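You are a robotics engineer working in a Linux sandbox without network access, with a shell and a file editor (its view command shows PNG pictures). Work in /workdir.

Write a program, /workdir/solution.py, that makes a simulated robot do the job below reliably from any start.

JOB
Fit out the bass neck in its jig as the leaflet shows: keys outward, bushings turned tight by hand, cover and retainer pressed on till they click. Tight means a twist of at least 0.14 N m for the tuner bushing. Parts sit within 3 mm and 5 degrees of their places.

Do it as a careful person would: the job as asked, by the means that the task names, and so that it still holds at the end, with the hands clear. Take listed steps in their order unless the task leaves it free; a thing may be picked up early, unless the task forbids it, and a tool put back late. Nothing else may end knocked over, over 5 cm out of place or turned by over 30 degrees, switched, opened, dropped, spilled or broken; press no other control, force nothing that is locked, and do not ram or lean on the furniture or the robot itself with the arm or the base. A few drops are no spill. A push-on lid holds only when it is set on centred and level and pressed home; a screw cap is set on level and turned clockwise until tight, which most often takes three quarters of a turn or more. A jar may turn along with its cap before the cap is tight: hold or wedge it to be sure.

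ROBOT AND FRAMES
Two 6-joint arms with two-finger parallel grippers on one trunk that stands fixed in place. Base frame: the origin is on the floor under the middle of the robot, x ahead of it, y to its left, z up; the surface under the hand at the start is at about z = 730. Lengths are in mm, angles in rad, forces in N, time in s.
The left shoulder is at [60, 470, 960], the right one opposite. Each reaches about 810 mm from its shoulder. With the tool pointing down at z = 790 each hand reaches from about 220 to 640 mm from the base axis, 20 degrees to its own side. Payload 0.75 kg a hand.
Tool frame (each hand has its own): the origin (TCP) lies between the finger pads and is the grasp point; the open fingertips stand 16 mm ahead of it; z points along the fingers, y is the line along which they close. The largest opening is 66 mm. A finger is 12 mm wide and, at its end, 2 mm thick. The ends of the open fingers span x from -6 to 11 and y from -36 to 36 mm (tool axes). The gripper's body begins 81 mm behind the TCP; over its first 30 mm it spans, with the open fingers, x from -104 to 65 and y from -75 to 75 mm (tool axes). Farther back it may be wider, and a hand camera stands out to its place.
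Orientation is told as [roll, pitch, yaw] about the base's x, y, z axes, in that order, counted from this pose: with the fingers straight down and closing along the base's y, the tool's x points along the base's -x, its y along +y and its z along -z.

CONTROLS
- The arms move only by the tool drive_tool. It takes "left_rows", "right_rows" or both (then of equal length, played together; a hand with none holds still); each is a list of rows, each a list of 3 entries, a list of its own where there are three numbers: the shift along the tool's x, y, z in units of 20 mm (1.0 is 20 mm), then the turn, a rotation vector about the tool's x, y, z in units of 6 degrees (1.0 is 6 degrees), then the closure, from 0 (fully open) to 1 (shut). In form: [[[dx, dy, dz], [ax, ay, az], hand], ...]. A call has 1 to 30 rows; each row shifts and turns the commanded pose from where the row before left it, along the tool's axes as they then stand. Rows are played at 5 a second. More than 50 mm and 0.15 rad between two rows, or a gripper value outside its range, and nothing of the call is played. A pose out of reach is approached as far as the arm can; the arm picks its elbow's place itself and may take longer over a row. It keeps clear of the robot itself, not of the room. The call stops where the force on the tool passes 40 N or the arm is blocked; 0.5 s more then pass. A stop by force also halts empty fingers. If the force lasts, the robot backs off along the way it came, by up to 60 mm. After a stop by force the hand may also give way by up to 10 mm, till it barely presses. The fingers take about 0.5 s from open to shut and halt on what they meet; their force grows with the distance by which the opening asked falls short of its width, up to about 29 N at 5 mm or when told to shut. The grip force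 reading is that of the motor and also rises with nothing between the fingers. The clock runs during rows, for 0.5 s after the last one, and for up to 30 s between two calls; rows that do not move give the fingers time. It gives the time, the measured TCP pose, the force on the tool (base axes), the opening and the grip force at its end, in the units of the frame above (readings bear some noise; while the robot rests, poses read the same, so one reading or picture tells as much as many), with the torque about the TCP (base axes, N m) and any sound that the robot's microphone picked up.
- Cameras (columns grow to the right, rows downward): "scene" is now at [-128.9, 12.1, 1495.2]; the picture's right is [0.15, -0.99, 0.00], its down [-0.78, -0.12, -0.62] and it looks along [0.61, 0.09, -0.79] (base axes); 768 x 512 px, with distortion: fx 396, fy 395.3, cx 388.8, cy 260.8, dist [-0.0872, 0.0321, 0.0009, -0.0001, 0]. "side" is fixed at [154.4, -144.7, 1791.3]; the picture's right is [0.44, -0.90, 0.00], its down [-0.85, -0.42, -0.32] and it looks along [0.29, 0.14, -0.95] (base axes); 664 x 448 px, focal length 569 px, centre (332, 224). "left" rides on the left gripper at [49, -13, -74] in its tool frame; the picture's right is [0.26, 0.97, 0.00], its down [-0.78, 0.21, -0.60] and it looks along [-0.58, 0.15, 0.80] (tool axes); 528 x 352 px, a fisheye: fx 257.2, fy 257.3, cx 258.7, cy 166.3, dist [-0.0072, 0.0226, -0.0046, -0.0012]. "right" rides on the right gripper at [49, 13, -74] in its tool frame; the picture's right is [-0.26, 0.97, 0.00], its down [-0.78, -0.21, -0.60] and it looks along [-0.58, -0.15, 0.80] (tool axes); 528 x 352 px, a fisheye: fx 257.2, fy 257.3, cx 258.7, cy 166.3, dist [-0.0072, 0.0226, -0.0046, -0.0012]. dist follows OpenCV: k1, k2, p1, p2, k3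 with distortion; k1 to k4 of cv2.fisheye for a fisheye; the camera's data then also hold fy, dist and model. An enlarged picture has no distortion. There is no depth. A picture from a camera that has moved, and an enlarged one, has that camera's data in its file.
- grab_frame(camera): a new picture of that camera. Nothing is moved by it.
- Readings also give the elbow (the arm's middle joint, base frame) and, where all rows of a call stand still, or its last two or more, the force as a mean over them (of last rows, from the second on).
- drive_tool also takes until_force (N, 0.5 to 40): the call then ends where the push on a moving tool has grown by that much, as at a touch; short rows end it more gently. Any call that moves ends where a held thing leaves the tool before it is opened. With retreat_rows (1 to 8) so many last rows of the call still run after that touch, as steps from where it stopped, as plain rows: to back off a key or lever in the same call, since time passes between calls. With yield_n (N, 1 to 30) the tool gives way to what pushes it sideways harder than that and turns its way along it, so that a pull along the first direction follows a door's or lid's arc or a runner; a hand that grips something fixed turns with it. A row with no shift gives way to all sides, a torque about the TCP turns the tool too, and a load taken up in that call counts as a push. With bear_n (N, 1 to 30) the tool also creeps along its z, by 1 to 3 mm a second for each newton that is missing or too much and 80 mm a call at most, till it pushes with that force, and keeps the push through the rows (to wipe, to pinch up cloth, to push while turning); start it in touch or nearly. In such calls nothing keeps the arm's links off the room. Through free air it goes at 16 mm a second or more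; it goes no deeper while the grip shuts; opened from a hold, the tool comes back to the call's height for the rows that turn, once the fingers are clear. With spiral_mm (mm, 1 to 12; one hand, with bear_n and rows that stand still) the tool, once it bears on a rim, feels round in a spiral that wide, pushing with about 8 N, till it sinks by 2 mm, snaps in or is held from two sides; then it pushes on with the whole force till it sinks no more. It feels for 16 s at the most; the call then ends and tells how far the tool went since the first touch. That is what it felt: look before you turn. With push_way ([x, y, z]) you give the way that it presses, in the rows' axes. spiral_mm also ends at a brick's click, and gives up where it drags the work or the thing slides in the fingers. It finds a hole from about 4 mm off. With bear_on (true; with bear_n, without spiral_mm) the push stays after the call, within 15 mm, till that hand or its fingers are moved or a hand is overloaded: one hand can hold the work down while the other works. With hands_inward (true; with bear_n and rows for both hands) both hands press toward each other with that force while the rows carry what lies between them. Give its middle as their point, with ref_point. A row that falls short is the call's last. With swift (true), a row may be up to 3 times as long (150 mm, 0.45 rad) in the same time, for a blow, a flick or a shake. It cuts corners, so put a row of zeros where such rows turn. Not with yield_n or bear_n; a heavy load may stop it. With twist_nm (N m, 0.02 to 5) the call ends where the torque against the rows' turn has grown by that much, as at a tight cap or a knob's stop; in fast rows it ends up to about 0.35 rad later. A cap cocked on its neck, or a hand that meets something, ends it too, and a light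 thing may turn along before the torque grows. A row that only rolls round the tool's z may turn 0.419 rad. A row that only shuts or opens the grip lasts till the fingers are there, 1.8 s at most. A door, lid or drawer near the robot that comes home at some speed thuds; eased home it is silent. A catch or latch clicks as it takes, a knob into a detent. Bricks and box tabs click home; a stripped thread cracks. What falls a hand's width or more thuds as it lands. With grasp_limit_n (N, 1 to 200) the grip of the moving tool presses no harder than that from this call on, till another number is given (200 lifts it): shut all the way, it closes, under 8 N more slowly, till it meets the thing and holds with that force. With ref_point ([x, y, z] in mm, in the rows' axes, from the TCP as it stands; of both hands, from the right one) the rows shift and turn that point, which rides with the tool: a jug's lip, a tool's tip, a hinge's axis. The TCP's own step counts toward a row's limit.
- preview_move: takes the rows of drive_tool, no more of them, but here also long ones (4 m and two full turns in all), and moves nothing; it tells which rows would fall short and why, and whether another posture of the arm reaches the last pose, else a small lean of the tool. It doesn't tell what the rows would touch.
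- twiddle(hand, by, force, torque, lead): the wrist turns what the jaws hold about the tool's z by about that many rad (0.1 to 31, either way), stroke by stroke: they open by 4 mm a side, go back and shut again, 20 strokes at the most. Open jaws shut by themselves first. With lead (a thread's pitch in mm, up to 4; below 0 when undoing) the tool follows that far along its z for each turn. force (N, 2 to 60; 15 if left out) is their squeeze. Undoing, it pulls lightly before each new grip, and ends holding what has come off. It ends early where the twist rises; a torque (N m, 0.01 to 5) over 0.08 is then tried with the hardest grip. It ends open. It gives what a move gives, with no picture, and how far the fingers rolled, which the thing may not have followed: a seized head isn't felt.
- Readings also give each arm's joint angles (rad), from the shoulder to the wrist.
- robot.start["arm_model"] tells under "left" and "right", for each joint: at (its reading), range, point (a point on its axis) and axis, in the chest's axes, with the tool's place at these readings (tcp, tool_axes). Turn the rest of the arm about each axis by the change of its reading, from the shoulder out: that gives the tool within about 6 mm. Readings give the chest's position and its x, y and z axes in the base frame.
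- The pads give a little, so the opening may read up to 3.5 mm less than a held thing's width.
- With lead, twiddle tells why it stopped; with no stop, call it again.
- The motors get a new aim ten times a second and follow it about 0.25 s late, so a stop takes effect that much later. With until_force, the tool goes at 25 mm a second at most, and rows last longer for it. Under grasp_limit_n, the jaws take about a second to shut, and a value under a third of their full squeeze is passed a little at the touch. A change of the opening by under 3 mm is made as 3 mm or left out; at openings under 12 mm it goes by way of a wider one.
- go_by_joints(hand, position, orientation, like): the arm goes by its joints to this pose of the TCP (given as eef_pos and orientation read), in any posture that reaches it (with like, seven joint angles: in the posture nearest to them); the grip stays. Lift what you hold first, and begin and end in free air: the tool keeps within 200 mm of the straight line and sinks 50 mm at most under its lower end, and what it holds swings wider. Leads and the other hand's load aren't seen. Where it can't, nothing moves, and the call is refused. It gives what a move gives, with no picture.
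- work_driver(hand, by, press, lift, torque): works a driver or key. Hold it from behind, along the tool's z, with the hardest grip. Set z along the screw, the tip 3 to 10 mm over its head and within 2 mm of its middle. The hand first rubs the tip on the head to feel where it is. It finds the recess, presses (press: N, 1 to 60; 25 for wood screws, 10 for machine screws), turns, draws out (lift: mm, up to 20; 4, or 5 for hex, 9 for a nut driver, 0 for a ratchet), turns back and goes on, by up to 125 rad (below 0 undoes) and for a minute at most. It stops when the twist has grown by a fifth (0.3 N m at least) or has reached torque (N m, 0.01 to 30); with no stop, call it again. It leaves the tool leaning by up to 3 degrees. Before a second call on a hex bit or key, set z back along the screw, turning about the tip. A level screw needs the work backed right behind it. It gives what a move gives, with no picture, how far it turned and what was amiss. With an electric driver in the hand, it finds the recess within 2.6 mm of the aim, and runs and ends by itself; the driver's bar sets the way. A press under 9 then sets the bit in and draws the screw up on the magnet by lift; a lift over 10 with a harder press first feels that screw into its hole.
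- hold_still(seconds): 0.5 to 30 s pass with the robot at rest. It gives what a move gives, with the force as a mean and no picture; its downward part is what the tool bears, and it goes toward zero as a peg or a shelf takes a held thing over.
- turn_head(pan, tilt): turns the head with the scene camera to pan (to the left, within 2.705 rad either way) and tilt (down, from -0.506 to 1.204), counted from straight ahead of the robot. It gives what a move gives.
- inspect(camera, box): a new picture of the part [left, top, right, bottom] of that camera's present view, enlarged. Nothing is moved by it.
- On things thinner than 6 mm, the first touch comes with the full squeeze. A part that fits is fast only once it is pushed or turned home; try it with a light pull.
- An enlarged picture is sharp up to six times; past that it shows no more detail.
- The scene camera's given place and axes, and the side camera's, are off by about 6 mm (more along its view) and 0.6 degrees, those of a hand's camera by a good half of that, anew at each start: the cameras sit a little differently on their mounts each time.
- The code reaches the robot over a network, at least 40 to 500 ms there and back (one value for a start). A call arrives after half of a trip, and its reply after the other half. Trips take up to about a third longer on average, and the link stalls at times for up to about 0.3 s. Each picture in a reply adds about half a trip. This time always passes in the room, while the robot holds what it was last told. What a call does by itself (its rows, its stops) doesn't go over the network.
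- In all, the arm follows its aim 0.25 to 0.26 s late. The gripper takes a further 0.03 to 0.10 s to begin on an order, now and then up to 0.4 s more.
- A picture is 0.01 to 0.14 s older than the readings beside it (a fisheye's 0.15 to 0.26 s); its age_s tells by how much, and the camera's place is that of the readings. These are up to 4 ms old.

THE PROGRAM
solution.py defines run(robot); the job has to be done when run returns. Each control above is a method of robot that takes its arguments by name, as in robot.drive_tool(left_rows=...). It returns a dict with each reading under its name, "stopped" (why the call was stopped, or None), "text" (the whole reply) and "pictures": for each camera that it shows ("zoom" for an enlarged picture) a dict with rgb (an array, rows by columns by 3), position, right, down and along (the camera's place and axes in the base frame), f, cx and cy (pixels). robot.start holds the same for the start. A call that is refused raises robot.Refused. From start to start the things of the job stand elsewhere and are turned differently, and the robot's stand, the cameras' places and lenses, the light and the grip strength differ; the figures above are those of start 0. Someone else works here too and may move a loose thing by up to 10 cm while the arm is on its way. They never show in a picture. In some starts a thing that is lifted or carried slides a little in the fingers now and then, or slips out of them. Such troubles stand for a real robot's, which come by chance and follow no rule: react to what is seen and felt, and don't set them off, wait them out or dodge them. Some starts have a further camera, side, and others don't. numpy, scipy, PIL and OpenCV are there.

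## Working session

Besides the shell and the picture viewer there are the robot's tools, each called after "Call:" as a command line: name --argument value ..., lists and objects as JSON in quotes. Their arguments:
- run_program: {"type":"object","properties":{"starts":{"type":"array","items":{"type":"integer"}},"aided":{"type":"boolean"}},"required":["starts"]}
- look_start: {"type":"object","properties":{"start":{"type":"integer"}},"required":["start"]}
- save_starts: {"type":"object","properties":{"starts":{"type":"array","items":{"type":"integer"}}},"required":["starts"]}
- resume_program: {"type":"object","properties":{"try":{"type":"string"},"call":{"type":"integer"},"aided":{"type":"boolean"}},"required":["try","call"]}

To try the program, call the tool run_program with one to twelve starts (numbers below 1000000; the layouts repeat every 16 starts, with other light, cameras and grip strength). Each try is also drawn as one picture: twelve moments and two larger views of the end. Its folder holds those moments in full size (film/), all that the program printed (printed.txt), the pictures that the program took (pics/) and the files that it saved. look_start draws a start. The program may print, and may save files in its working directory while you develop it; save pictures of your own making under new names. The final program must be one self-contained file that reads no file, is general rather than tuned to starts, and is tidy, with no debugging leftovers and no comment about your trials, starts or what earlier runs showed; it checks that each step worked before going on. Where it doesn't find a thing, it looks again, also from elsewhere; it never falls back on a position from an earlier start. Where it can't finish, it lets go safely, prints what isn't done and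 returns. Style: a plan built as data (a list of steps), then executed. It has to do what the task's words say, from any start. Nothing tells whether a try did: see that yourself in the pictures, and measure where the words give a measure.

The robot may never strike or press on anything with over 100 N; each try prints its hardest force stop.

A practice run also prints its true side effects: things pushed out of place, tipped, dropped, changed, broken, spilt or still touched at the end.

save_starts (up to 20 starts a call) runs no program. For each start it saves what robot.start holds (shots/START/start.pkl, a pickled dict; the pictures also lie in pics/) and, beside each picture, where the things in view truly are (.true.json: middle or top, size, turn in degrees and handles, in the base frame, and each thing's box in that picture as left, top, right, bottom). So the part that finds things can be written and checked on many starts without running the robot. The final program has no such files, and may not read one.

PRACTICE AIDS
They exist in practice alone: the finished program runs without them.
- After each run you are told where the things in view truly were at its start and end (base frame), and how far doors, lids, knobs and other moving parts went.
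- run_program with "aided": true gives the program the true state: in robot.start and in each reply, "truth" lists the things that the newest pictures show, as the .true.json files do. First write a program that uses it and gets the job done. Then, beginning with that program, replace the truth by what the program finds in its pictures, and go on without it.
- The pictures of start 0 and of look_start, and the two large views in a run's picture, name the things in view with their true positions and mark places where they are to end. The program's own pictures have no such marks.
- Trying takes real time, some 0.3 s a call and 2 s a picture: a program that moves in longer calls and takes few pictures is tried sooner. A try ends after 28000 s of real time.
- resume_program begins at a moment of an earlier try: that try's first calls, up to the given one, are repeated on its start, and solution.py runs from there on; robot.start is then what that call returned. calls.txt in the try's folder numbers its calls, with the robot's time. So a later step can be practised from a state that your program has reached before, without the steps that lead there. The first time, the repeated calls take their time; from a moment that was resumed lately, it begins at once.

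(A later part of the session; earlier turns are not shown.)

```bash
cd /workdir && cat src/a_geom.py src/b_shape.py
```

```text
import itertools

import cv2
import numpy as np
from scipy.spatial.transform import Rotation

# ------------------------------------------------------------------ geometry

DEG = np.pi / 180
X, Y, Z = np.eye(3)


def rot(vector):
    return cv2.Rodrigues(np.array(vector, float))[0]


def rotvec(R):
    return Rotation.from_matrix(R).as_rotvec()


def rx(a):
    c, s = np.cos(a), np.sin(a)
    return np.array([[1, 0, 0], [0, c, -s], [0, s, c]])


def ry(a):
    c, s = np.cos(a), np.sin(a)
    return np.array([[c, 0, s], [0, 1, 0], [-s, 0, c]])


def rz(a):
    c, s = np.cos(a), np.sin(a)
    return np.array([[c, -s, 0], [s, c, 0], [0, 0, 1]])


def pose(R=None, p=(0, 0, 0)):
    T = np.eye(4)
    if R is not None:
        T[:3, :3] = R
    T[:3, 3] = p
    return T


def at(x, y, z, yaw=0.0):
    return pose(rz(yaw), (x, y, z))


def inv(T):
    return pose(T[:3, :3].T, -T[:3, :3].T @ T[:3, 3])


def apply(T, points):
    return np.asarray(points, float) @ T[:3, :3].T + T[:3, 3]


def nudged(T, twist):
    """T shifted by twist[:3] and turned about its own origin by twist[3:], in outer axes."""
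    return pose(rot(twist[3:]) @ T[:3, :3], T[:3, 3] + twist[:3])


def shifted(T, shift):
    return pose(T[:3, :3], T[:3, 3] + shift)


def gap(A, B):
    """The twist for which nudged(A, twist) is B."""
    return np.r_[B[:3, 3] - A[:3, 3], rotvec(B[:3, :3] @ A[:3, :3].T)]


def unit(v):
    return v / (np.linalg.norm(v, axis=-1, keepdims=True) + 1e-12)


def length(v):
    return float(np.linalg.norm(v))


def wrap(a, period=2 * np.pi):
    return (a + period / 2) % period - period / 2


def yaw_of(T):
    return np.arctan2(T[1, 0] - T[0, 1], T[0, 0] + T[1, 1])


def angle_between(a, b):
    return float(np.arccos(np.clip(unit(a) @ unit(b), -1, 1)))


def skew(v):
    return np.array([[0, -v[2], v[1]], [v[2], 0, -v[0]], [-v[1], v[0], 0]])


def spread(xy, z, tilt, yaw):
    """Covariance of a pose from its standard deviations (mm, degrees)."""
    return np.diag(np.array([xy, xy, z, tilt * DEG, tilt * DEG, yaw * DEG]) ** 2)


def carry(source, target):
    """The matrix that tells a twist about the point source as one about the point target."""
    A = np.eye(6)
    A[:3, 3:] = -skew(np.asarray(target) - source)
    return A


def both(R):
    """The matrix that turns both halves of a twist."""
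    return np.kron(np.eye(2), R)


def between(A, B, share):
    return nudged(A, share * gap(A, B))
# -------------------------------------------------------------------- shapes


def circle(radius, x=0.0, y=0.0, n=24):
    a = (np.arange(n) + 0.5) * 2 * np.pi / n
    return np.c_[x + radius * np.cos(a), y + radius * np.sin(a)]


def rounded(corners, radius):
    """An anticlockwise convex outline with its corners rounded off."""
    corners, out = np.asarray(corners, float), []
    for before, here, after in zip(np.roll(corners, 1, 0), corners, np.roll(corners, -1, 0)):
        u, v = unit(here - before), unit(after - here)
        turn = np.arctan2(u[0] * v[1] - u[1] * v[0], u @ v)
        centre = here + unit(v - u) * radius / np.cos(turn / 2)
        a = np.arctan2(-u[0], u[1]) + np.linspace(0, turn, 5)
        out.extend(centre + radius * np.c_[np.cos(a), np.sin(a)])
    return np.array(out)


def rectangle(x0, x1, y0, y1, radius=0.0):
    corners = np.array([[x0, y0], [x1, y0], [x1, y1], [x0, y1]], float)
    return rounded(corners, radius) if radius else corners


def ring(outline, z):
    return np.c_[outline, np.broadcast_to(z, len(outline))]


class Shape:
    """A rigid thing as convex solids, with points along the edges that a camera can see."""

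    def __init__(self, step):
        self.step = step
        self.solids = []
        self.rows = []

    def line(self, a, b, face, other_face, smooth=False, weight=1.0, bright=0):
        """An edge between two faces; seen from face, it is brighter on its left (1) or right (-1)."""
        a, b = np.asarray(a, float), np.asarray(b, float)
        size = length(b - a)
        n = max(1, int(round(size / self.step)))
        for k in range(n):
            self.rows.append(np.r_[a + (b - a) * (k + 0.5) / n, (b - a) / size, face, other_face,
                                   smooth, weight * size / n, bright])
        return self

    def mark(self, outline, z, weight=1.0, bright=0, face=Z):
        """The rim of a hole or an inlay in a level face."""
        points = ring(outline, z)
        for a, b in zip(points, np.roll(points, -1, 0)):
            self.line(a, b, face, face, weight=weight, bright=bright * face[2])
        return self

    def loft(self, lower, upper, weights=(1.0, 1.0, 1.0), bright=0):
        """A solid between two rings; weights tell how well its foot, sides and top rim show."""
        after, above = np.roll(lower, -1, 0), np.roll(upper, -1, 0)
        sides = unit(np.cross(above - lower, upper - after))
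        top = unit(np.cross(upper, above).sum(0))
        foot = -unit(np.cross(lower, after).sum(0))
        normals = np.vstack([sides, foot, top])
        corners = np.vstack([lower, upper])
        self.solids.append((normals, (corners @ normals.T).max(0), corners))
        for k, side in enumerate(sides):
            if weights[0]:
                self.line(lower[k], after[k], foot, side, weight=weights[0])
            if weights[1]:
                self.line(lower[k], upper[k], sides[k - 1], side, sides[k - 1] @ side > 0.8, weights[1])
            if weights[2]:
                self.line(upper[k], above[k], top, side, weight=weights[2], bright=bright)
        return self

    def prism(self, outline, z0, z1, weights=(1.0, 1.0, 1.0), bright=0):
        return self.loft(ring(outline, z0), ring(outline, z1), weights, bright)

    def distance(self, points):
        """About how far each point is outside the shape."""
        return np.min([(points @ normals.T - offsets).max(1) for normals, offsets, _ in self.solids], 0)

    def nearest(self, points, cap):
        """About how near any of the points comes, if nearer than cap."""
        near = ((self.boxes[:, 0] < points.max(0) + cap) & (self.boxes[:, 1] > points.min(0) - cap)).all(1)
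        return min([cap] + [(points @ self.solids[k][0].T - self.solids[k][1]).max(1).min() for k in np.flatnonzero(near)])

    def inside(self, points, margin=0.0):
        return self.distance(points) < margin

    def done(self):
        """Pack the edge points, leaving out seams between solids that join flush."""
        rows = np.array(self.rows).reshape(-1, 15)
        P, A, B = rows[:, 0:3], rows[:, 6:9], rows[:, 9:12]
        seam = self.inside(P, -0.1)
        for one, two in ((A, B), (B, A)):
            beyond = P + 0.3 * unit(two - one * (one * two).sum(1, keepdims=True))
            flush = self.inside(beyond - 0.15 * one) & ~self.inside(beyond + 0.15 * one)
            seam |= flush & ((one * two).sum(1) < 0.8)
        self.rows = rows[~seam]
        self.corners = np.vstack([solid[2] for solid in self.solids] + [P])
        self.boxes = np.array([(c.min(0), c.max(0)) for _, _, c in self.solids])
        self.middle = (self.corners.min(0) + self.corners.max(0)) / 2
        self.radius = np.linalg.norm(self.corners - self.middle, axis=1).max()
        self.balls = [(c.mean(0), np.linalg.norm(c - c.mean(0), axis=1).max()) for _, _, c in self.solids]
        return self

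    def hides(self, points, eye, margin=-0.15):
        """Which points lie behind this shape as seen from eye (all in its own frame)."""
        hidden = np.zeros(len(points), bool)
        rays = eye - points
        squares = (rays * rays).sum(1)
        for (normals, offsets, _), (centre, radius) in zip(self.solids, self.balls):
            along = np.clip(((centre - points) * rays).sum(1) / squares, 0, 1)
            miss = points + along[:, None] * rays - centre
            near = np.flatnonzero(~hidden & ((miss * miss).sum(1) < (radius + margin + 1) ** 2))
            if len(near):
                room = offsets + margin - points[near] @ normals.T
                rate = rays[near] @ normals.T + 1e-9
                enter = np.where(rate < 0, room / rate, 0).max(1)
                leave = np.where(rate > 0, room / rate, 1).min(1)
                hidden[near] = np.maximum(enter, 0) < np.minimum(leave, 1)
        return hidden

    def showing(self, eye):
        """The edge points that face eye and that the shape itself does not hide."""
        rows = self.rows
        rays = eye - rows[:, 0:3]
        one, two = (rays * rows[:, 6:9]).sum(1) > 0, (rays * rows[:, 9:12]).sum(1) > 0
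        rows = rows[np.where(rows[:, 12] > 0, one != two, one | two)]
        return rows[~self.hides(rows[:, 0:3], eye)]
```

```bash
cd /workdir && cat src/c_view.py src/d_kin.py
```

```text
# ------------------------------------------------------------------ pictures


class View:
    """A picture with its camera; T is the camera's pose (right, down, along)."""

    def __init__(self, picture):
        u, _, v = np.linalg.svd(np.array([picture["right"], picture["down"], picture["along"]]).T)
        self.T = pose(u @ v, picture["position"])
        self.f = np.array([picture["f"], picture.get("fy", picture["f"])])
        self.c = np.array([picture["cx"], picture["cy"]]) - 0.5
        self.model = picture.get("model")
        self.k = picture.get("dist")
        self.rgb = np.asarray(picture["rgb"])
        self.size = np.array(self.rgb.shape[1::-1])
        self.image = cv2.GaussianBlur(self.rgb.astype(np.float32), (0, 0), 0.7)
        self.blind = np.zeros(self.rgb.shape[:2], np.uint8)

    @property
    def eye(self):
        return self.T[:3, 3]

    def pixels(self, local):
        k = self.k
        if self.model == "fisheye":
            r = np.hypot(local[..., 0], local[..., 1]) + 1e-9
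            t = np.minimum(np.arctan2(r, local[..., 2]), 1.5)
            s = t * t
            scale = t * (1 + s * (k[0] + s * (k[1] + s * (k[2] + s * k[3])))) / r
            return local[..., :2] * scale[..., None] * self.f + self.c
        u = local[..., :2] / np.maximum(local[..., 2:], 1e-3)
        if self.model == "radial":
            x, y = u[..., 0], u[..., 1]
            s = x * x + y * y
            scale = 1 + s * (k[0] + s * (k[1] + s * k[4]))
            u = np.stack([x * scale + 2 * k[2] * x * y + k[3] * (s + 2 * x * x),
                          y * scale + k[2] * (s + 2 * y * y) + 2 * k[3] * x * y], -1)
        return u * self.f + self.c

    def project(self, points):
        return self.pixels((np.asarray(points, float) - self.eye) @ self.T[:3, :3])

    def within(self, uv, border=3):
        """Which pixels lie in the picture and outside its blind parts."""
        ok = ((uv > border) & (uv < self.size - 1 - border)).all(-1)
        whole = np.where(ok[..., None], uv + 0.5, 0).astype(int)
        return ok & (self.blind[whole[..., 1], whole[..., 0]] == 0)

    def sample(self, uv, image=None):
        uv = np.asarray(uv, np.float32)
        flat = uv.reshape(-1, uv.shape[-2] if uv.ndim > 2 else 1, 2)
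        image = self.image if image is None else image
        parts = [cv2.remap(image, flat[k:k + 30000], None, cv2.INTER_LINEAR, borderMode=cv2.BORDER_REPLICATE)
                 for k in range(0, len(flat), 30000)]
        return np.concatenate(parts).reshape(uv.shape[:-1] + image.shape[2:])

    def edges(self, uv, normals, bright, reach, keep=4):
        """Offsets and strengths (0 to 1) of the best edges that cross each search line."""
        steps = np.arange(-reach - 2, reach + 3.0)
        line = uv[:, None] + steps[:, None] * normals[:, None]
        aside = 1.2 * normals[:, None, ::-1] * (1, -1)
        one, two = self.sample(line + aside), self.sample(line - aside)
        colour = (one + two + self.sample(line)) / 3
        across = np.linalg.norm(colour[:, 2:] - colour[:, :-2], axis=2) / 2
        along = np.linalg.norm(one - two, axis=2)[:, 1:-1] / 2.4
        a, b, c = across[:, :-2], across[:, 1:-1], across[:, 2:]
        contrast = b / (2.0 + 0.04 * colour[:, 2:-2].mean(2))
        strength = contrast ** 2 / (1 + contrast ** 2) / (1 + (along[:, 1:-1] / (0.4 * b + 0.3)) ** 4)
        strength *= (b >= a) & (b > c) & self.within(line[:, 2:-2], 1)
        strength *= (colour[:, 3:-1] - colour[:, 1:-3]).sum(2) * bright[:, None] >= 0
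        offsets = steps[2:-2] + 0.5 * (a - c) / np.minimum(a - 2 * b + c, -1e-6)
        best = np.argsort(-strength, 1)[:, :keep]
        strength = np.take_along_axis(strength, best, 1)
        return np.where(strength > 0, np.take_along_axis(offsets, best, 1), 0), strength


class Trace:
    """The edge points of a shape at a pose that one view shows."""

    def __init__(self, view, shape, T, others=(), most=500):
        rows = shape.showing(apply(inv(T), view.eye))
        rows = rows[view.within(view.project(apply(T, rows[:, :3])))]
        for other, place in others:
            back = inv(place)
            rows = rows[~other.hides(apply(back @ T, rows[:, :3]), apply(back, view.eye))]
        stride = len(rows) // most + 1
        rows = rows[::stride]
        self.view, self.points, self.bright = view, rows[:, :3], rows[:, 14]
        world = apply(T, self.points)
        self.uv = view.project(world)
        tangents = view.project(world + rows[:, 3:6] @ T[:3, :3].T * 0.1) - self.uv
        self.normals = unit(tangents)[:, ::-1] * (1, -1)
        self.span = np.linalg.norm(tangents, axis=1) * 10 * rows[:, 13] * stride
        slopes = np.stack([((view.project(world + 0.1 * e) - self.uv) * self.normals).sum(1) * 10
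                           for e in np.eye(3)], 1)
        self.scale = np.linalg.norm(slopes, axis=1)
        self.jacobian = np.c_[slopes, np.cross(world - T[:3, 3], slopes)]
        self.offsets = self.strength = np.zeros((0, 1))

    def search(self, reach):
        if len(self.uv):
            self.offsets, self.strength = self.view.edges(self.uv, self.normals, self.bright, int(reach))
        return self

    def moved(self, T):
        return ((self.view.project(apply(T, self.points)) - self.uv) * self.normals).sum(1)

    def pull(self, moved, blur):
        """For each point: how far its edge lies, and how sure that match is."""
        misses = self.offsets - moved[:, None]
        weights = self.strength * np.exp(-0.5 * (misses / blur[:, None]) ** 2)
        total = weights.sum(1)
        return (weights * misses).sum(1) / (total + 1e-9), total / (total + 0.15)

    def support(self):
        """Per point, how well an edge of the picture backs it up (0 to 1)."""
        self.search(3)
        slack = np.hypot(0.9, 0.25 * self.scale)
        return (self.strength * np.exp(-0.5 * (self.offsets / slack[:, None]) ** 2)).max(1)


class Fit:
    """A pose, what the edges alone tell about it, the share of them found and their length."""

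    def __init__(self, T, information, score, span):
        self.T, self.information, self.score, self.span = T, information, score, span


def rate(view, shape, T, others=()):
    trace = Trace(view, shape, T, others)
    span = trace.span.sum()
    return (trace.support() @ trace.span / span if span else 0.0), span


def refine(view, shape, T, prior, cov, others=(), blurs=(4.0, 2.0, 1.0), noise=0.12):
    """Draw a shape from the pose T onto the picture's edges; prior and cov tell what is expected."""
    firmness, information = np.linalg.inv(cov), np.zeros((6, 6))
    for blur in blurs:
        trace = Trace(view, shape, T, others).search(2.5 * blur + 2)
        for _ in range(4 if len(trace.uv) else 0):
            miss, sure = trace.pull(trace.moved(T), np.hypot(blur, 0.2 * trace.scale))
            weight = sure * trace.span / 12 / (0.15 * blur ** 2 + (noise * trace.scale) ** 2)
            information = trace.jacobian.T @ (trace.jacobian * weight[:, None])
            drive = firmness @ gap(T, prior) + trace.jacobian.T @ (weight * miss)
            T = nudged(T, 1.3 * np.linalg.solve(firmness + information, drive))
    return Fit(T, information, *rate(view, shape, T, others))


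def match(view, shape, prior, cov, others=(), tries=24):
    """The best fit near the expected pose, from as many first guesses as its doubt calls for."""
    trace = Trace(view, shape, prior, others)
    if trace.span.sum() < 30:
        return Fit(prior, np.zeros((6, 6)), 0.0, 0.0)
    doubt = np.sqrt(np.average(((trace.jacobian @ cov) * trace.jacobian).sum(1), weights=trace.span))
    blurs = [b for b in (12.0, 8.0, 5.0, 3.0) if b < 1.5 * doubt][-4:] + [2.0, 1.0]
    guesses = np.random.default_rng(0).multivariate_normal(np.zeros(6), cov, int(np.clip(doubt - 2, 0, tries)))
    fits = [refine(view, shape, nudged(prior, guess), prior, 3 * cov, others, blurs)
            for guess in [np.zeros(6), *guesses]]
    firmness = np.linalg.inv(cov)
    return max(fits, key=lambda fit: fit.score * min(1.0, 1.3 * fit.span / trace.span.sum())
               - 0.002 * gap(prior, fit.T) @ firmness @ gap(prior, fit.T))
# ---------------------------------------------------------------- kinematics

SIDE = {"left": -1, "right": 1}
DOWN = np.diag([-1.0, 1.0, -1.0])
UPPER_ARM, FOREARM, HAND = np.array([59.55, 0, 300.0]), 300.0, 199.7
JOINT_LOW = np.array([-3.054, -1.815, 0.035, -3.054, -1.833, -3.054])
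JOINT_HIGH = np.array([3.054, 1.222, 3.107, 3.054, 2.199, 3.054])


def shoulder(hand):
    return np.array([60.0, -470.0 * SIDE[hand], 960.0])


def chain(hand, q):
    """The tool's pose at these joint angles, with each joint's axis and a point on it."""
    s, base = SIDE[hand], shoulder(hand)
    R0 = rz(s * q[0])
    R1 = R0 @ ry(q[1])
    R2 = R1 @ ry(q[2])
    R3 = R2 @ rz(s * q[3])
    R5 = R3 @ ry(q[4]) @ rz(s * q[5])
    elbow = base + R1 @ UPPER_ARM
    wrist = elbow + R2[:, 2] * FOREARM
    axes = np.array([s * Z, R0[:, 1], R0[:, 1], s * R2[:, 2], R3[:, 1], s * R5[:, 2]])
    return pose(R5, wrist + R5[:, 2] * HAND), axes, np.array([base, base, elbow, wrist, wrist, wrist])


def joints_for(hand, T):
    """The joint angles for tool poses, elbow up, and how far each wrist is from the shoulder."""
    s, R = SIDE[hand], T[..., :3, :3]
    w = T[..., :3, 3] - R[..., 2] * HAND - shoulder(hand)
    turn, out = np.arctan2(w[..., 1], w[..., 0]), np.hypot(w[..., 0], w[..., 1])
    stretch, upper, crook = np.hypot(out, w[..., 2]), length(UPPER_ARM), np.arctan2(UPPER_ARM[0], UPPER_ARM[2])
    bend = np.arccos(np.clip((stretch ** 2 - upper ** 2 - FOREARM ** 2) / (2 * upper * FOREARM), -1, 1))
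    slope = np.arctan2(out, w[..., 2]) + np.arctan2(upper * np.sin(bend), FOREARM + upper * np.cos(bend))
    c, d, e, f = (v[..., None] for v in (np.cos(turn), np.sin(turn), np.cos(slope), np.sin(slope)))
    radial, second = c * R[..., 0, :] + d * R[..., 1, :], c * R[..., 1, :] - d * R[..., 0, :]
    first, third = e * radial - f * R[..., 2, :], f * radial + e * R[..., 2, :]
    return np.stack([s * turn, slope - bend - crook, bend + crook, s * np.arctan2(second[..., 2], first[..., 2]),
                     np.arccos(np.clip(third[..., 2], -1, 1)), s * np.arctan2(third[..., 1], -third[..., 0])], -1), stretch


def jacobian(hand, q, point):
    _, axes, origins = chain(hand, q)
    return np.vstack([np.cross(axes, point - origins).T, axes.T])


def mount(hand):
    """The hand camera's nominal pose in the tool frame."""
    s = SIDE[hand]
    along = unit(np.array([-0.5767, -0.154 * s, 0.8023]))
    right = unit(np.cross(Z, along) * -1)
    return pose(np.c_[right, np.cross(along, right), along], (49, 13 * s, -74))


def tool_reading(reply, hand):
    roll, pitch, yaw = reply[hand + "_orientation"]
    return pose(rz(yaw) @ ry(pitch) @ rx(roll) @ DOWN, reply[hand + "_eef_pos"])


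def tool_at(point, yaw=0.0, tilt=0.0):
    """The fingers point down, tipped by tilt toward the heading yaw."""
    return pose(rz(yaw) @ ry(-tilt) @ DOWN, point)
```

```bash
cd /workdir && cat src/e_parts.py src/f_belief.py
```

```text
# --------------------------------------------------------------------- parts
# The kit's frame has its origin on the mat under the middle of the neck as it is delivered,
# y along the neck toward its heel and x toward the jig.

TABLE_Z = -10.0
MAT = (-64.0, 457.0, -488.0, 348.0)
JIG_X, POCKET_Z, PLATE_Z, NECK_Z = 145.85, 12.0, 16.3, 27.0
HEAD_Z, SLOT_Z, BOARD_Z, NECK_BALANCE = 15.2, 21.7, 27.0, 22.0
HOLES = [(23.0, -200.3), (23.0, -252.3), (23.0, -304.3), (-23.0, -238.3), (-23.0, -290.3)]
NUT_Y, COVER_Y, RETAINER_XY = -123.0, -162.2, (-13.0, -200.3)
POST_TOP, WASHER_Z, TUBE_Z, HEX_Z, TAB_Z, PIN_Z = 51.5, 2.0, 10.5, 16.8, 9.4, 10.5
WASHER_PEGS = [(72.0, 6.0 + 56 * k) for k in range(5)]
BUSHING_PEGS = [(64.0, -392.2), (108.0, -448.2), (152.0, -392.2), (196.0, -448.2), (240.0, -392.2)]
NUT_TRAY, COVER_FRAME, RETAINER_BLOCK = (-8.0, -392.2), (-16.0, -448.2), (42.0, -448.2)
UNSEEN = (0, 0, 0)


def around(centre, half_x, half_y, radius=0.0):
    return rectangle(centre[0] - half_x, centre[0] + half_x, centre[1] - half_y, centre[1] + half_y, radius)


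def hexagon(across):
    a = np.arange(6) * np.pi / 3
    return across / np.sqrt(3) * np.c_[np.cos(a), np.sin(a)]


def kit_shape():
    """The mat with its holders, the jig and the leaflet."""
    shape = Shape(2.5)
    shape.prism(rectangle(-120, 700, -1000, 900), TABLE_Z - 40, TABLE_Z, UNSEEN).prism(rectangle(*MAT), TABLE_Z, 0, UNSEEN)
    shape.prism(rectangle(JIG_X - 37.6, JIG_X + 37.6, -188, 325, 6), 0, POCKET_Z, (0, 0, 0.4))
    shape.prism(rectangle(JIG_X - 45.9, JIG_X + 45.9, -330.2, -178.3, 6), 0, PLATE_Z, (0, 0, 1), 1)
    for x, y in HOLES:
        shape.mark(around((JIG_X + x, y - np.sign(x) * 2.5), 13.35, 15.85), PLATE_Z, bright=-1)
    shape.prism(rectangle(JIG_X - 32, JIG_X + 32, 270.3, 314.9), POCKET_Z, NECK_Z, (0.5, 0.5, 1))
    wall = np.array([[31.2, POCKET_Z], [38.1, POCKET_Z], [38.1, 40.4], [34.5, 40.4], [31.2, 36.4]])
    for s, ends in ((1, (312.2, 273.2)), (-1, (273.2, 312.2))):
        shape.loft(*[np.c_[JIG_X + s * wall[:, 0], np.full(5, y), wall[:, 1]] for y in ends])
    shape.prism(around(NUT_TRAY, 28.4, 8.95, 2), 0, 4.4, (0, 0, 1), 1)
    shape.prism(around(COVER_FRAME, 7, 13.5, 1), 0, 9.3, UNSEEN)
    shape.prism(around(RETAINER_BLOCK, 6.95, 6.95, 2), 0, 9.3, (0, 0, 1), 1)
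    for x, y in BUSHING_PEGS:
        shape.prism(circle(4.1, x, y, 12), 0, 7.9, (0, 0.5, 1), 1)
    for x, y in WASHER_PEGS:
        shape.prism(circle(7.2, x, y, 12), 0, 8, UNSEEN).prism(circle(5.05, x, y, 12), 8, 11.2, (0, 0, 1), 1)
    shape.loft(ring(rectangle(270, 400, -385, -5), 0), ring(rectangle(330, 400, -385, -5), 255), UNSEEN)
    return shape.done()


def neck_half_width(y):
    return 22.4 + 8.0 * (y + 119.9) / 449.2


def neck_shape():
    shape = Shape(2.5)
    tip = rounded([[-41.7, -310.5], [41.7, -331], [41.7, -179], [-41.7, -205.3]], 6)[:10]
    outline = np.vstack([tip, [[41.7, -179], [22.6, -145.3], [-22.6, -145.3], [-41.7, -205.3]]])
    shape.prism(outline, 0, HEAD_Z, (0, 0, 1))
    for x, y in HOLES:
        shape.mark(circle(7.33, x, y), HEAD_Z, bright=-1)
    shape.mark(circle(2.3, *RETAINER_XY, 12), HEAD_Z, bright=-1).mark(around((0, COVER_Y), 3.8, 9.35), HEAD_Z, bright=-1)
    shape.loft(ring(rectangle(-22.6, 22.6, -145.3, -126.1), HEAD_Z), ring(rectangle(-22.5, 22.5, -129, -126.1), 25), UNSEEN)
    shape.prism(rectangle(-22.5, 22.5, -145.3, -119.9), 0, HEAD_Z, UNSEEN)
    shape.prism(rectangle(-22.5, 22.5, -126.1, -119.9), HEAD_Z, SLOT_Z, UNSEEN)
    shape.prism(np.array([[-22.3, -119.9], [22.3, -119.9], [30.3, 329.3], [-30.3, 329.3]]), 0, BOARD_Z, (0, 0, 0.4))
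    for y in -120.1 + 635.4 * (1 - 2 ** (-np.arange(1, 22) / 12)):
        w = neck_half_width(y) - 1.5
        for s in (1, -1):
            shape.line((-w, y + 1.05 * s, BOARD_Z + 0.7), (w, y + 1.05 * s, BOARD_Z + 0.7), Z, Z, weight=0.4, bright=-s)
    return shape.done()


def tuner_shape():
    """Its origin is under the post; the key points along x."""
    def shaft(radius, x0, x1):
        return [np.c_[np.full(12, x), circle(radius, -11.4, 9, 12)] for x in (x0, x1)]

    key = np.array([[31.8, -6.6], [47, -15.1], [55.5, -12.1], [55.5, 12.1], [47, 15.1], [31.8, 6.6]]) - (0, 11.4)
    shape = Shape(1.5)
    shape.prism(circle(12.9, n=32), 0, 15, (0.3, 0.3, 1)).prism(rectangle(-12.8, 12.8, -17.9, -5.2, 2.5), 0, 15, (0.3, 0.3, 1))
    shape.prism(circle(6.8), 15, 18.7, (0.3, 0, 0.5)).prism(circle(4.6), 18.7, 40, (0, 1, 0))
    shape.prism(circle(3.6), 40, 47, UNSEEN).prism(circle(4.7), 47, 50.5, (0, 1, 0.5))
    shape.loft(ring(circle(4.7), 50.5), ring(circle(3.6), POST_TOP), (0, 0, 1))
    shape.loft(*shaft(4.2, 12, 16.7), (0, 0.5, 0.3)).loft(*shaft(2.5, 16.7, 33), (0, 0.5, 0))
    return shape.prism(rounded(key, 3), 6.5, 11.4, (0.2, 0, 1)).done()


def washer_shape():
    shape = Shape(1.0).prism(circle(10.75, n=32), 0, WASHER_Z, (0.5, 0, 1))
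    return shape.mark(circle(6.0), WASHER_Z, 0.5).done()


def bushing_shape():
    shape = Shape(1.0).prism(circle(5.9), 0, TUBE_Z, (0.5, 0.5, 0)).prism(hexagon(18.9), TUBE_Z, HEX_Z, (0.5, 0.3, 1))
    shape.prism(circle(9.3), HEX_Z, 17.4, (0, 0, 1))
    return shape.mark(circle(5.0), 17.4).mark(circle(5.0), 0, face=-Z).done()


def nut_shape():
    return Shape(1.0).prism(around((0, 0), 22.65, 2.5), 0, 9, (0.5, 0.5, 1)).done()


def cover_shape():
    """Its wide end points along y."""
    def outline(grown):
        return rounded([[-5.45 - grown, -15 - grown], [5.45 + grown, -15 - grown],
                        [10.3 + grown, 15 + grown], [-10.3 - grown, 15 + grown]], 1.8 + grown)

    shape = Shape(1.0).prism(around((0, 0), 3.5, 9), 0, TAB_Z, (0.5, 0.5, 0))
    shape.prism(outline(0.7), TAB_Z, 11.7, (1, 0, 0.3))
    return shape.loft(ring(outline(0.7), 11.7), ring(outline(0), 12.4), (0, 0, 0.7)).done()


def retainer_shape():
    shape = Shape(1.0).prism(circle(2.0, n=12), 0, PIN_Z, (0.5, 1, 0)).prism(circle(8.0), PIN_Z, 17.7, (1, 1, 0.5))
    return shape.loft(ring(circle(8.0), 17.7), ring(circle(7.1), 18.6), (0, 0, 1)).done()


def finger_shape(side):
    """One finger in the tool's frame, with the hand shut."""
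    def section(x0, x1, y0, y1, z):
        return ring(rectangle(x0, x1, *sorted((side * y0, side * y1))), z)

    shape = Shape(1.5).loft(section(-21.7, 19.3, 5.5, 27, -40), section(-1.5, 8.9, 0, 0.7, 16), (0, 1, 1))
    return shape.loft(section(-29, 27, 7, 30, -81), section(-29, 27, 5.5, 27, -40), UNSEEN).done()


def palm_shape():
    """The gripper's body and its camera in the tool's frame, with some room round them."""
    shape = Shape(12).prism(rectangle(-108, 69, -79, 79), -200, -77)
    return shape.prism(rectangle(30, 72, -36, 36), -77, -63).done()


SHAPES = {"kit": kit_shape(), "neck": neck_shape(), "tuner": tuner_shape(), "washer": washer_shape(),
          "bushing": bushing_shape(), "nut": nut_shape(), "cover": cover_shape(), "retainer": retainer_shape(),
          "finger": finger_shape(1), "thumb": finger_shape(-1), "palm": palm_shape()}
# -------------------------------------------------------------------- belief


class Belief:
    """Poses and errors, six numbers each, that are estimated together by a Kalman filter."""

    def __init__(self):
        self.values, self.slots, self.cov = {}, {}, np.zeros((0, 0))

    def __getitem__(self, key):
        return self.values[key]

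    def set(self, key, value, cov):
        if key not in self.slots:
            self.slots[key] = slice(len(self.cov), len(self.cov) + 6)
            self.cov = np.pad(self.cov, (0, 6))
        self.values[key] = np.array(value, float)
        self.fade(key, 0.0, cov)

    def fade(self, key, kept, cov):
        """Keep only a share of what is known about an entry, and add new doubt."""
        slot = self.slots[key]
        self.cov[slot] *= kept
        self.cov[:, slot] *= kept
        self.cov[slot, slot] += cov

    def matrix(self, slopes):
        H = np.zeros((6, len(self.cov)))
        for key, slope in slopes.items():
            H[:, self.slots[key]] = slope
        return H

    def doubt(self, slopes):
        """The covariance of a twist that depends on the entries by these slopes."""
        H = self.matrix(slopes)
        return H @ self.cov @ H.T

    def learn(self, slopes, information, drive):
        H = self.matrix(slopes)
        gain = self.cov @ H.T @ np.linalg.inv(np.eye(6) + information @ H @ self.cov @ H.T)
        change = gain @ drive
        self.cov = self.cov - gain @ information @ H @ self.cov
        self.cov = (self.cov + self.cov.T) / 2
        for key, slot in self.slots.items():
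            value = self.values[key]
            self.values[key] = nudged(value, change[slot]) if value.ndim == 2 else value + change[slot]
```

```bash
cd /workdir && cat src/g_arm.py src/h_cell.py
```

```text
# ---------------------------------------------------------------------- arms

STIFFNESS = np.array([205.0, 205.0, 205.0, 150.0, 150.0, 150.0]) * 1000
OPENING, REACH = 66.0, 597.0
LOCAL_DOUBT = spread(0.25, 0.25, 0.08, 0.08)


class Trouble(Exception):
    """A step did not go as planned."""


def droop(hand, q):
    """How far the aim has to lead each joint to hold it, and how much more to move it."""
    T, axes, origins = chain(hand, q)
    weight = np.zeros(6)
    for mass, centre, n in ((0.8, origins[1:3].mean(0), 2), (0.9, origins[2:4].mean(0), 3),
                            (0.9, apply(T, (-8, 0, -115)), 6)):
        weight[:n] += (np.cross(centre - origins[:n], (0, 0, -9.81e-3 * mass)) * axes[:n]).sum(1)
    sag = np.array([0, -3, 0, 0, 0, 0]) - np.array([0, 2.65, 1.5, 6, 6, 0]) * weight
    friction = np.array([2.2, 10 + 1.2 * abs(weight[1]), 4.5, 2.5, 2.5, 2.5])
    return sag / 1000, friction / 1000


class Arm:
    """One arm. Poses are true ones in the kit's frame; aim is the robot's commanded pose."""

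    def __init__(self, robot, hand, belief):
        self.robot, self.hand, self.belief = robot, hand, belief
        self.aim = tool_reading(robot.start, hand)
        self.q = joints_for(hand, self.aim)[0]
        self.trim = np.zeros(6)
        self.load = np.zeros(6)
        self.closure = self.phase = 0.0
        self.held = None
        self.parked = self.synced = False
        belief.set((hand, "joints"), np.zeros(6), np.diag([0.018, 0.008, 0.008, 0.055, 0.05, 0.05]) ** 2)
        belief.set((hand, "mount"), mount(hand), spread(3.5, 3.5, 0.45, 0.45))
        belief.set((hand, "local"), np.zeros(6), LOCAL_DOUBT)
        self.read(robot.start)

    def read(self, reply):
        before, self.reply = self.q, reply
        self.q = joints_for(self.hand, tool_reading(reply, self.hand))[0]
        self.width = reply[self.hand + "_gripper_width"]
        self.force = np.array(reply.get(self.hand + "_mean force", reply[self.hand + "_ft_force"]))
        self.moment = np.array(reply[self.hand + "_moment"])
        kept = np.exp(-length(self.q - before) / 0.8)
        self.trim *= kept
        self.belief.values[self.hand, "local"] *= kept
        self.belief.fade((self.hand, "local"), kept, (1 - kept ** 2) * LOCAL_DOUBT)

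    def stand(self, base):
        """Take a rough pose of the robot's base, to be refined by the hand's camera."""
        A = carry(apply(base, shoulder(self.hand)), base[:3, 3])
        self.belief.set((self.hand, "base"), base, A @ spread(7, 3, 0.15, 0.5) @ A.T)

    @property
    def base(self):
        return self.belief[self.hand, "base"]

    def place_of(self, q):
        T = self.base @ chain(self.hand, q + self.belief[self.hand, "joints"])[0]
        return nudged(T, self.belief[self.hand, "local"])

    @property
    def tool(self):
        return self.place_of(self.q)

    def joints(self, T):
        """The joint readings at which the tool is truly at T."""
        q, stretch = joints_for(self.hand, inv(self.base) @ nudged(T, -self.belief[self.hand, "local"]))
        if stretch > REACH + 8:
            raise Trouble("a place is out of reach")
        return q - self.belief[self.hand, "joints"]

    def strain(self, T):
        """How awkward these tool poses are for the arm: 0 for easy, inf for out of reach."""
        q, stretch = joints_for(self.hand, inv(self.base) @ T)
        q = q - self.belief[self.hand, "joints"]
        slack = np.minimum(np.minimum(q - JOINT_LOW, JOINT_HIGH - q).min(-1), q[..., 4] - 0.15)
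        cost = (np.maximum(0, stretch - 560) / 40) ** 2 + (np.maximum(0, 0.5 - slack) / 0.4) ** 2 + 0.05 * q[..., 3] ** 2
        return np.where((stretch < REACH - 2) & (slack > 0.15), cost + 0.01 * q[..., 5] ** 2, np.inf)

    def slopes(self, point):
        """How the tool's twist about a point depends on the entries of the belief."""
        base, hand = self.base, self.hand
        by_joints = jacobian(hand, self.q + self.belief[hand, "joints"], apply(inv(base), point))
        return {(hand, "base"): carry(base[:3, 3], point), (hand, "joints"): both(base[:3, :3]) @ by_joints,
                (hand, "local"): carry(self.tool[:3, 3], point)}

    def lead(self, q, way, wrench=0.0):
        """The aim that takes the joints to q from the given sides, exerting a wrench at the tool."""
        sag, friction = droop(self.hand, q)
        J = both(self.base[:3, :3]) @ jacobian(self.hand, q, chain(self.hand, q)[0][:3, 3])
        return chain(self.hand, q + sag + way * friction + self.trim + J.T @ (self.load + wrench) / STIFFNESS)[0]

    def rows_to(self, aims):
        rows = []
        for aim in aims:
            step = inv(self.aim) @ aim
            shift, turn = step[:3, 3], rotvec(step[:3, :3])
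            n = int(max(length(shift) / 49, length(turn) / 0.148)) + 1
            rows += [[(rot(-turn * k / n) @ shift / n / 20).tolist(), (turn / n / (6 * DEG)).tolist(), self.closure]
                     for k in range(n)]
            self.aim = aim
        return rows

    def play(self, aims, **options):
        """Play the rows through these aims; True if a stop that was asked for ended them."""
        rows = self.rows_to(aims)
        for k in range(0, len(rows), 30):
            self.read(self.robot.drive_tool(**{self.hand + "_rows": rows[k:k + 30]}, **options))
            if self.reply["stopped"]:
                self.aim, self.synced = tool_reading(self.reply, self.hand), False
                if "as was asked" not in self.reply["stopped"]:
                    raise Trouble(f"the {self.hand} arm {self.reply['stopped']}")
                return True
        return False

    def follow(self, path, wrench=0.0, rest=True, **options):
        """Go through these joint angles, one a row; with rest the joints are eased at the end."""
        ways = np.clip(np.diff([self.q, *path], axis=0) / 0.001, -1, 1)
        aims = [self.lead(q, way, wrench) for q, way in zip(path, ways)]
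        return self.play(aims + aims[-1:] + [self.lead(path[-1], 0.0, wrench)] * rest, **options)

    def line(self, T, step, start=None):
        """The joint angles along a straight move, with so many millimetres to a row."""
        start = self.tool if start is None else start
        twist = gap(start, T)
        n = int(max(length(twist[:3]) / step, length(twist[3:]) / min(0.12, step / 150))) + 1
        return [self.joints(nudged(start, k / n * twist)) for k in range(1, n + 1)]

    def raised(self, T, height):
        """The joint angles for T lifted by a height, drawn in where the arm is too short for that."""
        T = shifted(T, height * Z)
        out = apply(T, -HAND * Z) - apply(self.base, shoulder(self.hand))
        return self.joints(shifted(T, -unit(out) * max(0.0, length(out) - REACH) * (height > 0)))

    def paced(self, corners, step):
        """Joint angles, one a row, along a way through these, with a gentle start and end."""
        dense = np.vstack([np.linspace(a, b, 8, endpoint=False) for a, b in zip(corners, corners[1:])] + [corners[-1]])
        poses = [chain(self.hand, q)[0] for q in dense]
        rows = np.cumsum([0] + [max(length(twist[:3]) / step, length(twist[3:]) / min(0.135, step / 200)) + 1e-6
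                                for twist in map(gap, poses, poses[1:])])
        counts = np.arange(1, int(rows[-1]) + 4)
        marks = np.cumsum(np.minimum(2.6, np.minimum(counts, counts[::-1])))
        return np.array([np.interp(marks / marks[-1] * rows[-1], rows, angles) for angles in dense.T]).T

    def move(self, T, step=15.0, **options):
        self.follow(self.line(T, step), **options)

    def settle(self, T, tolerance=0.7, tries=5, point=(0, 0, 0)):
        """Get a point of the tool to its place at T, by short runs from above that unstick the joints."""
        q = self.joints(T)
        inward = unit((apply(self.base, shoulder(self.hand)) - T[:3, 3]) * (1, 1, 0))
        back = self.joints(shifted(T, 5 * inward + 4 * np.cross(Z, inward) + 8 * Z))
        for n in range(tries + 1):
            miss = apply(T, point) - apply(self.tool, point)
            if n == tries or (length(miss * (1, 1, 0.5)) < tolerance and length(gap(self.tool, T)[3:]) < 0.02):
                return length(miss[:2])
            self.follow([back + (q - back) * share for share in (0, 0.35, 0.7, 1)])
            self.trim += np.clip(q - self.q, -0.01, 0.01) / (n + 1.7)

    def stir(self, T, radius, wrench):
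        """Spiral out from T and back in the level plane while exerting a wrench."""
        self.phase += 2.4
        shares = (0.4, 0.6, 0.8, 1, 1, 1, 0.8, 0.6, 0.4, 0.2, 0)
        self.follow([self.joints(shifted(T, radius * share * rz(self.phase + 1.3 * k) @ X))
                     for k, share in enumerate(shares)], wrench)

    def grip(self, width, force=200):
        """Open or close the fingers where the arm stands."""
        self.closure = float(np.clip(1 - width / OPENING, 0, 1))
        self.play([self.aim] * (3 if width else 5), grasp_limit_n=force)

    def jump(self, T):
        """Go by the joints to T, which also makes the commanded pose known exactly."""
        aim = self.lead(self.joints(T), 0.0)
        angles = Rotation.from_matrix(aim[:3, :3] @ DOWN).as_euler("xyz")
        self.read(self.robot.go_by_joints(hand=self.hand, position=aim[:3, 3].tolist(), orientation=angles.tolist()))
        self.aim, self.synced = aim, True
# ------------------------------------------------------------ the workplace

PARKING = {"left": tool_at((300, 600, 950), 0.3), "right": tool_at((300, -640, 950), -0.3)}


def fingers_at(width):
    """Each finger's shape with its pose in the tool's frame."""
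    return [(SHAPES["finger"], at(0, width / 2, 0)), (SHAPES["thumb"], at(0, -width / 2, 0))]


def hand_at(width):
    return fingers_at(width) + [(SHAPES["palm"], np.eye(4))]


def room_between(one, T, two, U, cap):
    """About how far apart two shapes are at these poses, if less than cap."""
    if length(apply(T, one.middle) - apply(U, two.middle)) > one.radius + two.radius + cap:
        return cap
    relative = inv(U) @ T
    return one.nearest(apply(inv(relative), two.corners), two.nearest(apply(relative, one.corners), cap))


class Thing:
    """Something whose pose the belief holds: in the kit's frame, or in that of the hand that has it."""

    def __init__(self, kind, belief, T, cov):
        self.kind, self.shape, self.belief = kind, SHAPES[kind], belief
        self.fitted = False
        self.put(T, cov)

    def put(self, T, cov, holder=None):
        self.holder = holder
        self.belief.set(self, T, cov)

    @property
    def T(self):
        return self.holder.tool @ self.belief[self] if self.holder else self.belief[self]

    @property
    def centre(self):
        return apply(self.T, self.shape.middle)


class Cell:
    """The robot with what it knows of the kit."""

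    def __init__(self, robot):
        self.robot, self.belief = robot, Belief()
        self.arms = {hand: Arm(robot, hand, self.belief) for hand in SIDE}
        self.kit = Thing("kit", self.belief, np.eye(4), spread(0.03, 0.03, 0.01, 0.01))
        self.things = [self.kit]

    def room(self, tool, width, own=None, carried=False, cap=25.0):
        """How near a hand comes to anything but its own part, which it may be carrying."""
        movers = hand_at(width) + ([(own.shape, self.belief[own])] if carried else [])
        for thing in self.things:
            if thing is not own:
                T = thing.T
                for shape, place in movers:
                    cap = room_between(shape, tool @ place, thing.shape, T, cap)
        return cap

    def travel(self, arm, T, step=45.0):
        """Take a hand to T by the lowest way that is clear, after the other has made room."""
        for other in self.arms.values():
            if other is not arm and not other.parked:
                self.park(other)
        self.cross(arm, T, step)
        arm.parked = False

    def park(self, arm):
        self.cross(arm, arm.base @ PARKING[arm.hand], 45.0)
        arm.jump(arm.base @ PARKING[arm.hand])
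        arm.parked = True

    def cross(self, arm, T, step=45.0):
        def room(tool):
            return self.room(tool, arm.width, arm.held, bool(arm.held))

        ends = [arm.tool, T]
        least = [room(end) - 1.0 for end in ends]
        rises = [next((h for h in range(0, 60, 8) if room(shifted(end, h * Z)) > 14), 60) for end in ends]
        near = length(gap(*ends) * (1, 1, 0, 100, 100, 100)) < 8
        best = (-np.inf, None)
        for level in (-50, 70, 100, 140, 200, 280, 360):
            tops = [arm.raised(end, max(rise * (not near), level - end[2, 3])) for end, rise in zip(ends, rises)]
            corners = [arm.q, *tops, arm.joints(T)]
            spare = np.inf
            for tool in map(arm.place_of, arm.paced(corners, 20.0)):
                need = min([20.0] + [start + 0.15 * length(tool[:3, 3] - end[:3, 3]) for start, end in zip(least, ends)])
                spare = min(spare, room(tool) - need)
            best = max(best, (spare, corners), key=lambda way: way[0])
            if spare >= 0:
                break
        arm.follow(arm.paced(best[1], step))
        if not arm.synced:
            arm.jump(T)

    def vantage(self, arm, target, distance=60.0, lowest=0.0):
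        """A clear pose from which a hand's camera looks down on a point."""
        out = target - apply(arm.base, shoulder(arm.hand))
        poses = np.array([tool_at(target, np.arctan2(out[1], out[0]) + swing * DEG, tilt * DEG) @ at(20, 0, -far)
                          for swing in range(-90, 91, 30) for tilt in range(-20, 51, 10) for far in (distance, distance + 40)])
        eyes = (poses @ mount(arm.hand))[:, :3, 3] - target
        costs = arm.strain(poses) + 6 * (1 - unit(eyes)[:, 2]) + np.linalg.norm(eyes, axis=1) / 40
        for k in np.argsort(costs)[:np.isfinite(costs).sum()]:
            if self.room(shifted(poses[k], -lowest * Z), OPENING) > 18:
                return poses[k]
        return None

    def hand_view(self, arm, target=None, size=220):
        """A picture from a hand's camera, enlarged round a target if one is given."""
        if target is None:
            reply = self.robot.grab_frame(camera=arm.hand)
        else:
            whole = View(self.robot.start["pictures"][arm.hand])
            whole.T = arm.tool @ self.belief[arm.hand, "mount"]
            middle = np.clip(whole.project(target), size / 2, whole.size - size / 2)
            box = np.r_[middle - size / 2, middle + size / 2].round().astype(int)
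            reply = self.robot.inspect(camera=arm.hand, box=box.tolist())
        return self.placed(View(next(iter(reply["pictures"].values()))), arm)

    def placed(self, view, arm):
        nominal = chain(arm.hand, arm.q)[0] @ mount(arm.hand)
        view.arm, view.turn = arm, pose(nominal[:3, :3].T @ view.T[:3, :3])
        self.aim_view(view)
        return view

    def aim_view(self, view):
        """Give a hand's picture its best known pose and blank out the fingers."""
        arm = view.arm
        view.T = arm.tool @ self.belief[arm.hand, "mount"] @ view.turn
        view.blind[:] = 0
        for shape, place in fingers_at(arm.width):
            for _, _, corners in shape.solids:
                local = apply(inv(view.T) @ arm.tool @ place, corners)
                local[:, 2] = np.maximum(local[:, 2], 5)
                outline = cv2.convexHull(np.clip(view.pixels(local), -3000, 3000).astype(np.int32))
                cv2.fillConvexPoly(view.blind, outline, 1)
        view.blind = cv2.dilate(view.blind, np.ones((7, 7)))

    def seen_slopes(self, view, thing):
        """How the place at which a view shows a thing depends on the entries of the belief."""
        arm, point = view.arm, thing.T[:3, 3]
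        slopes = {thing: both(thing.holder.tool[:3, :3]) if thing.holder else np.eye(6),
                  (arm.hand, "mount"): -carry(view.eye, point) @ both(arm.tool[:3, :3])}
        for mover, sign in ((arm, -1), (thing.holder, 1)):
            for key, slope in (mover.slopes(point) if mover else {}).items():
                slopes[key] = slopes.get(key, 0) + sign * slope
        return slopes

    def measure(self, view, thing, least=0.4, slide=None):
        """Look for a thing where it is expected, or as far off as it may have slid, and learn from it."""
        slopes, prior = self.seen_slopes(view, thing), thing.T
        cov = self.belief.doubt(slopes) + spread(0.03, 0.03, 0.01, 0.01)
        others = [(other.shape, other.T) for other in self.things if other is not thing]
        fit = match(view, thing.shape, prior, cov, others)
        if slide is not None and fit.score < 0.85:
            wider = cov + slopes[thing] @ slide @ slopes[thing].T
            other = match(view, thing.shape, prior, wider, others)
            if other.score > max(least, fit.score + 0.05):
                fit, cov = other, wider
                self.belief.fade(thing, 1.0, slide)
        fit.found = fit.score > least and fit.span > 120
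        if fit.found:
            drive = (fit.information + np.linalg.inv(3 * cov)) @ gap(prior, fit.T)
            self.belief.learn(slopes, fit.information, drive)
            self.aim_view(view)
        return fit

    def look(self, arm, target, part=None, slide=None, size=220):
        """Take a picture toward a point and get the bearings from it; True if it shows the part."""
        view = self.hand_view(arm, target, size)
        for thing in self.things:
            if thing.kind in ("kit", "neck") and thing is not part:
                self.measure(view, thing, 0.55)
        return part is not None and self.measure(view, part, slide=slide).found

    def measure_fingers(self, arm):
        """Learn from the open fingers how the camera sits on the hand."""
        shape = Shape(1.5)
        for finger, place in fingers_at(arm.width):
            for _, _, corners in finger.solids[:1]:
                shape.loft(*np.split(apply(place, corners), 2), (0, 1, 1))
        shape.done()
        view = self.hand_view(arm, apply(arm.tool, (2, 0, 0)), 264)
        view.T, view.blind[:] = self.belief[arm.hand, "mount"] @ view.turn, 0
        slopes = {(arm.hand, "mount"): -carry(view.eye, np.zeros(3))}
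        cov = self.belief.doubt(slopes)
        fit = max((refine(view, shape, at(*shift), np.eye(4), cov, blurs=(8.0, 4.0, 2.0, 1.0))
                   for shift in itertools.product((-3.5, 0, 3.5), repeat=3)), key=lambda fit: fit.score)
        self.belief.learn(slopes, fit.information, (fit.information + np.linalg.inv(cov)) @ gap(np.eye(4), fit.T))
        return fit
```

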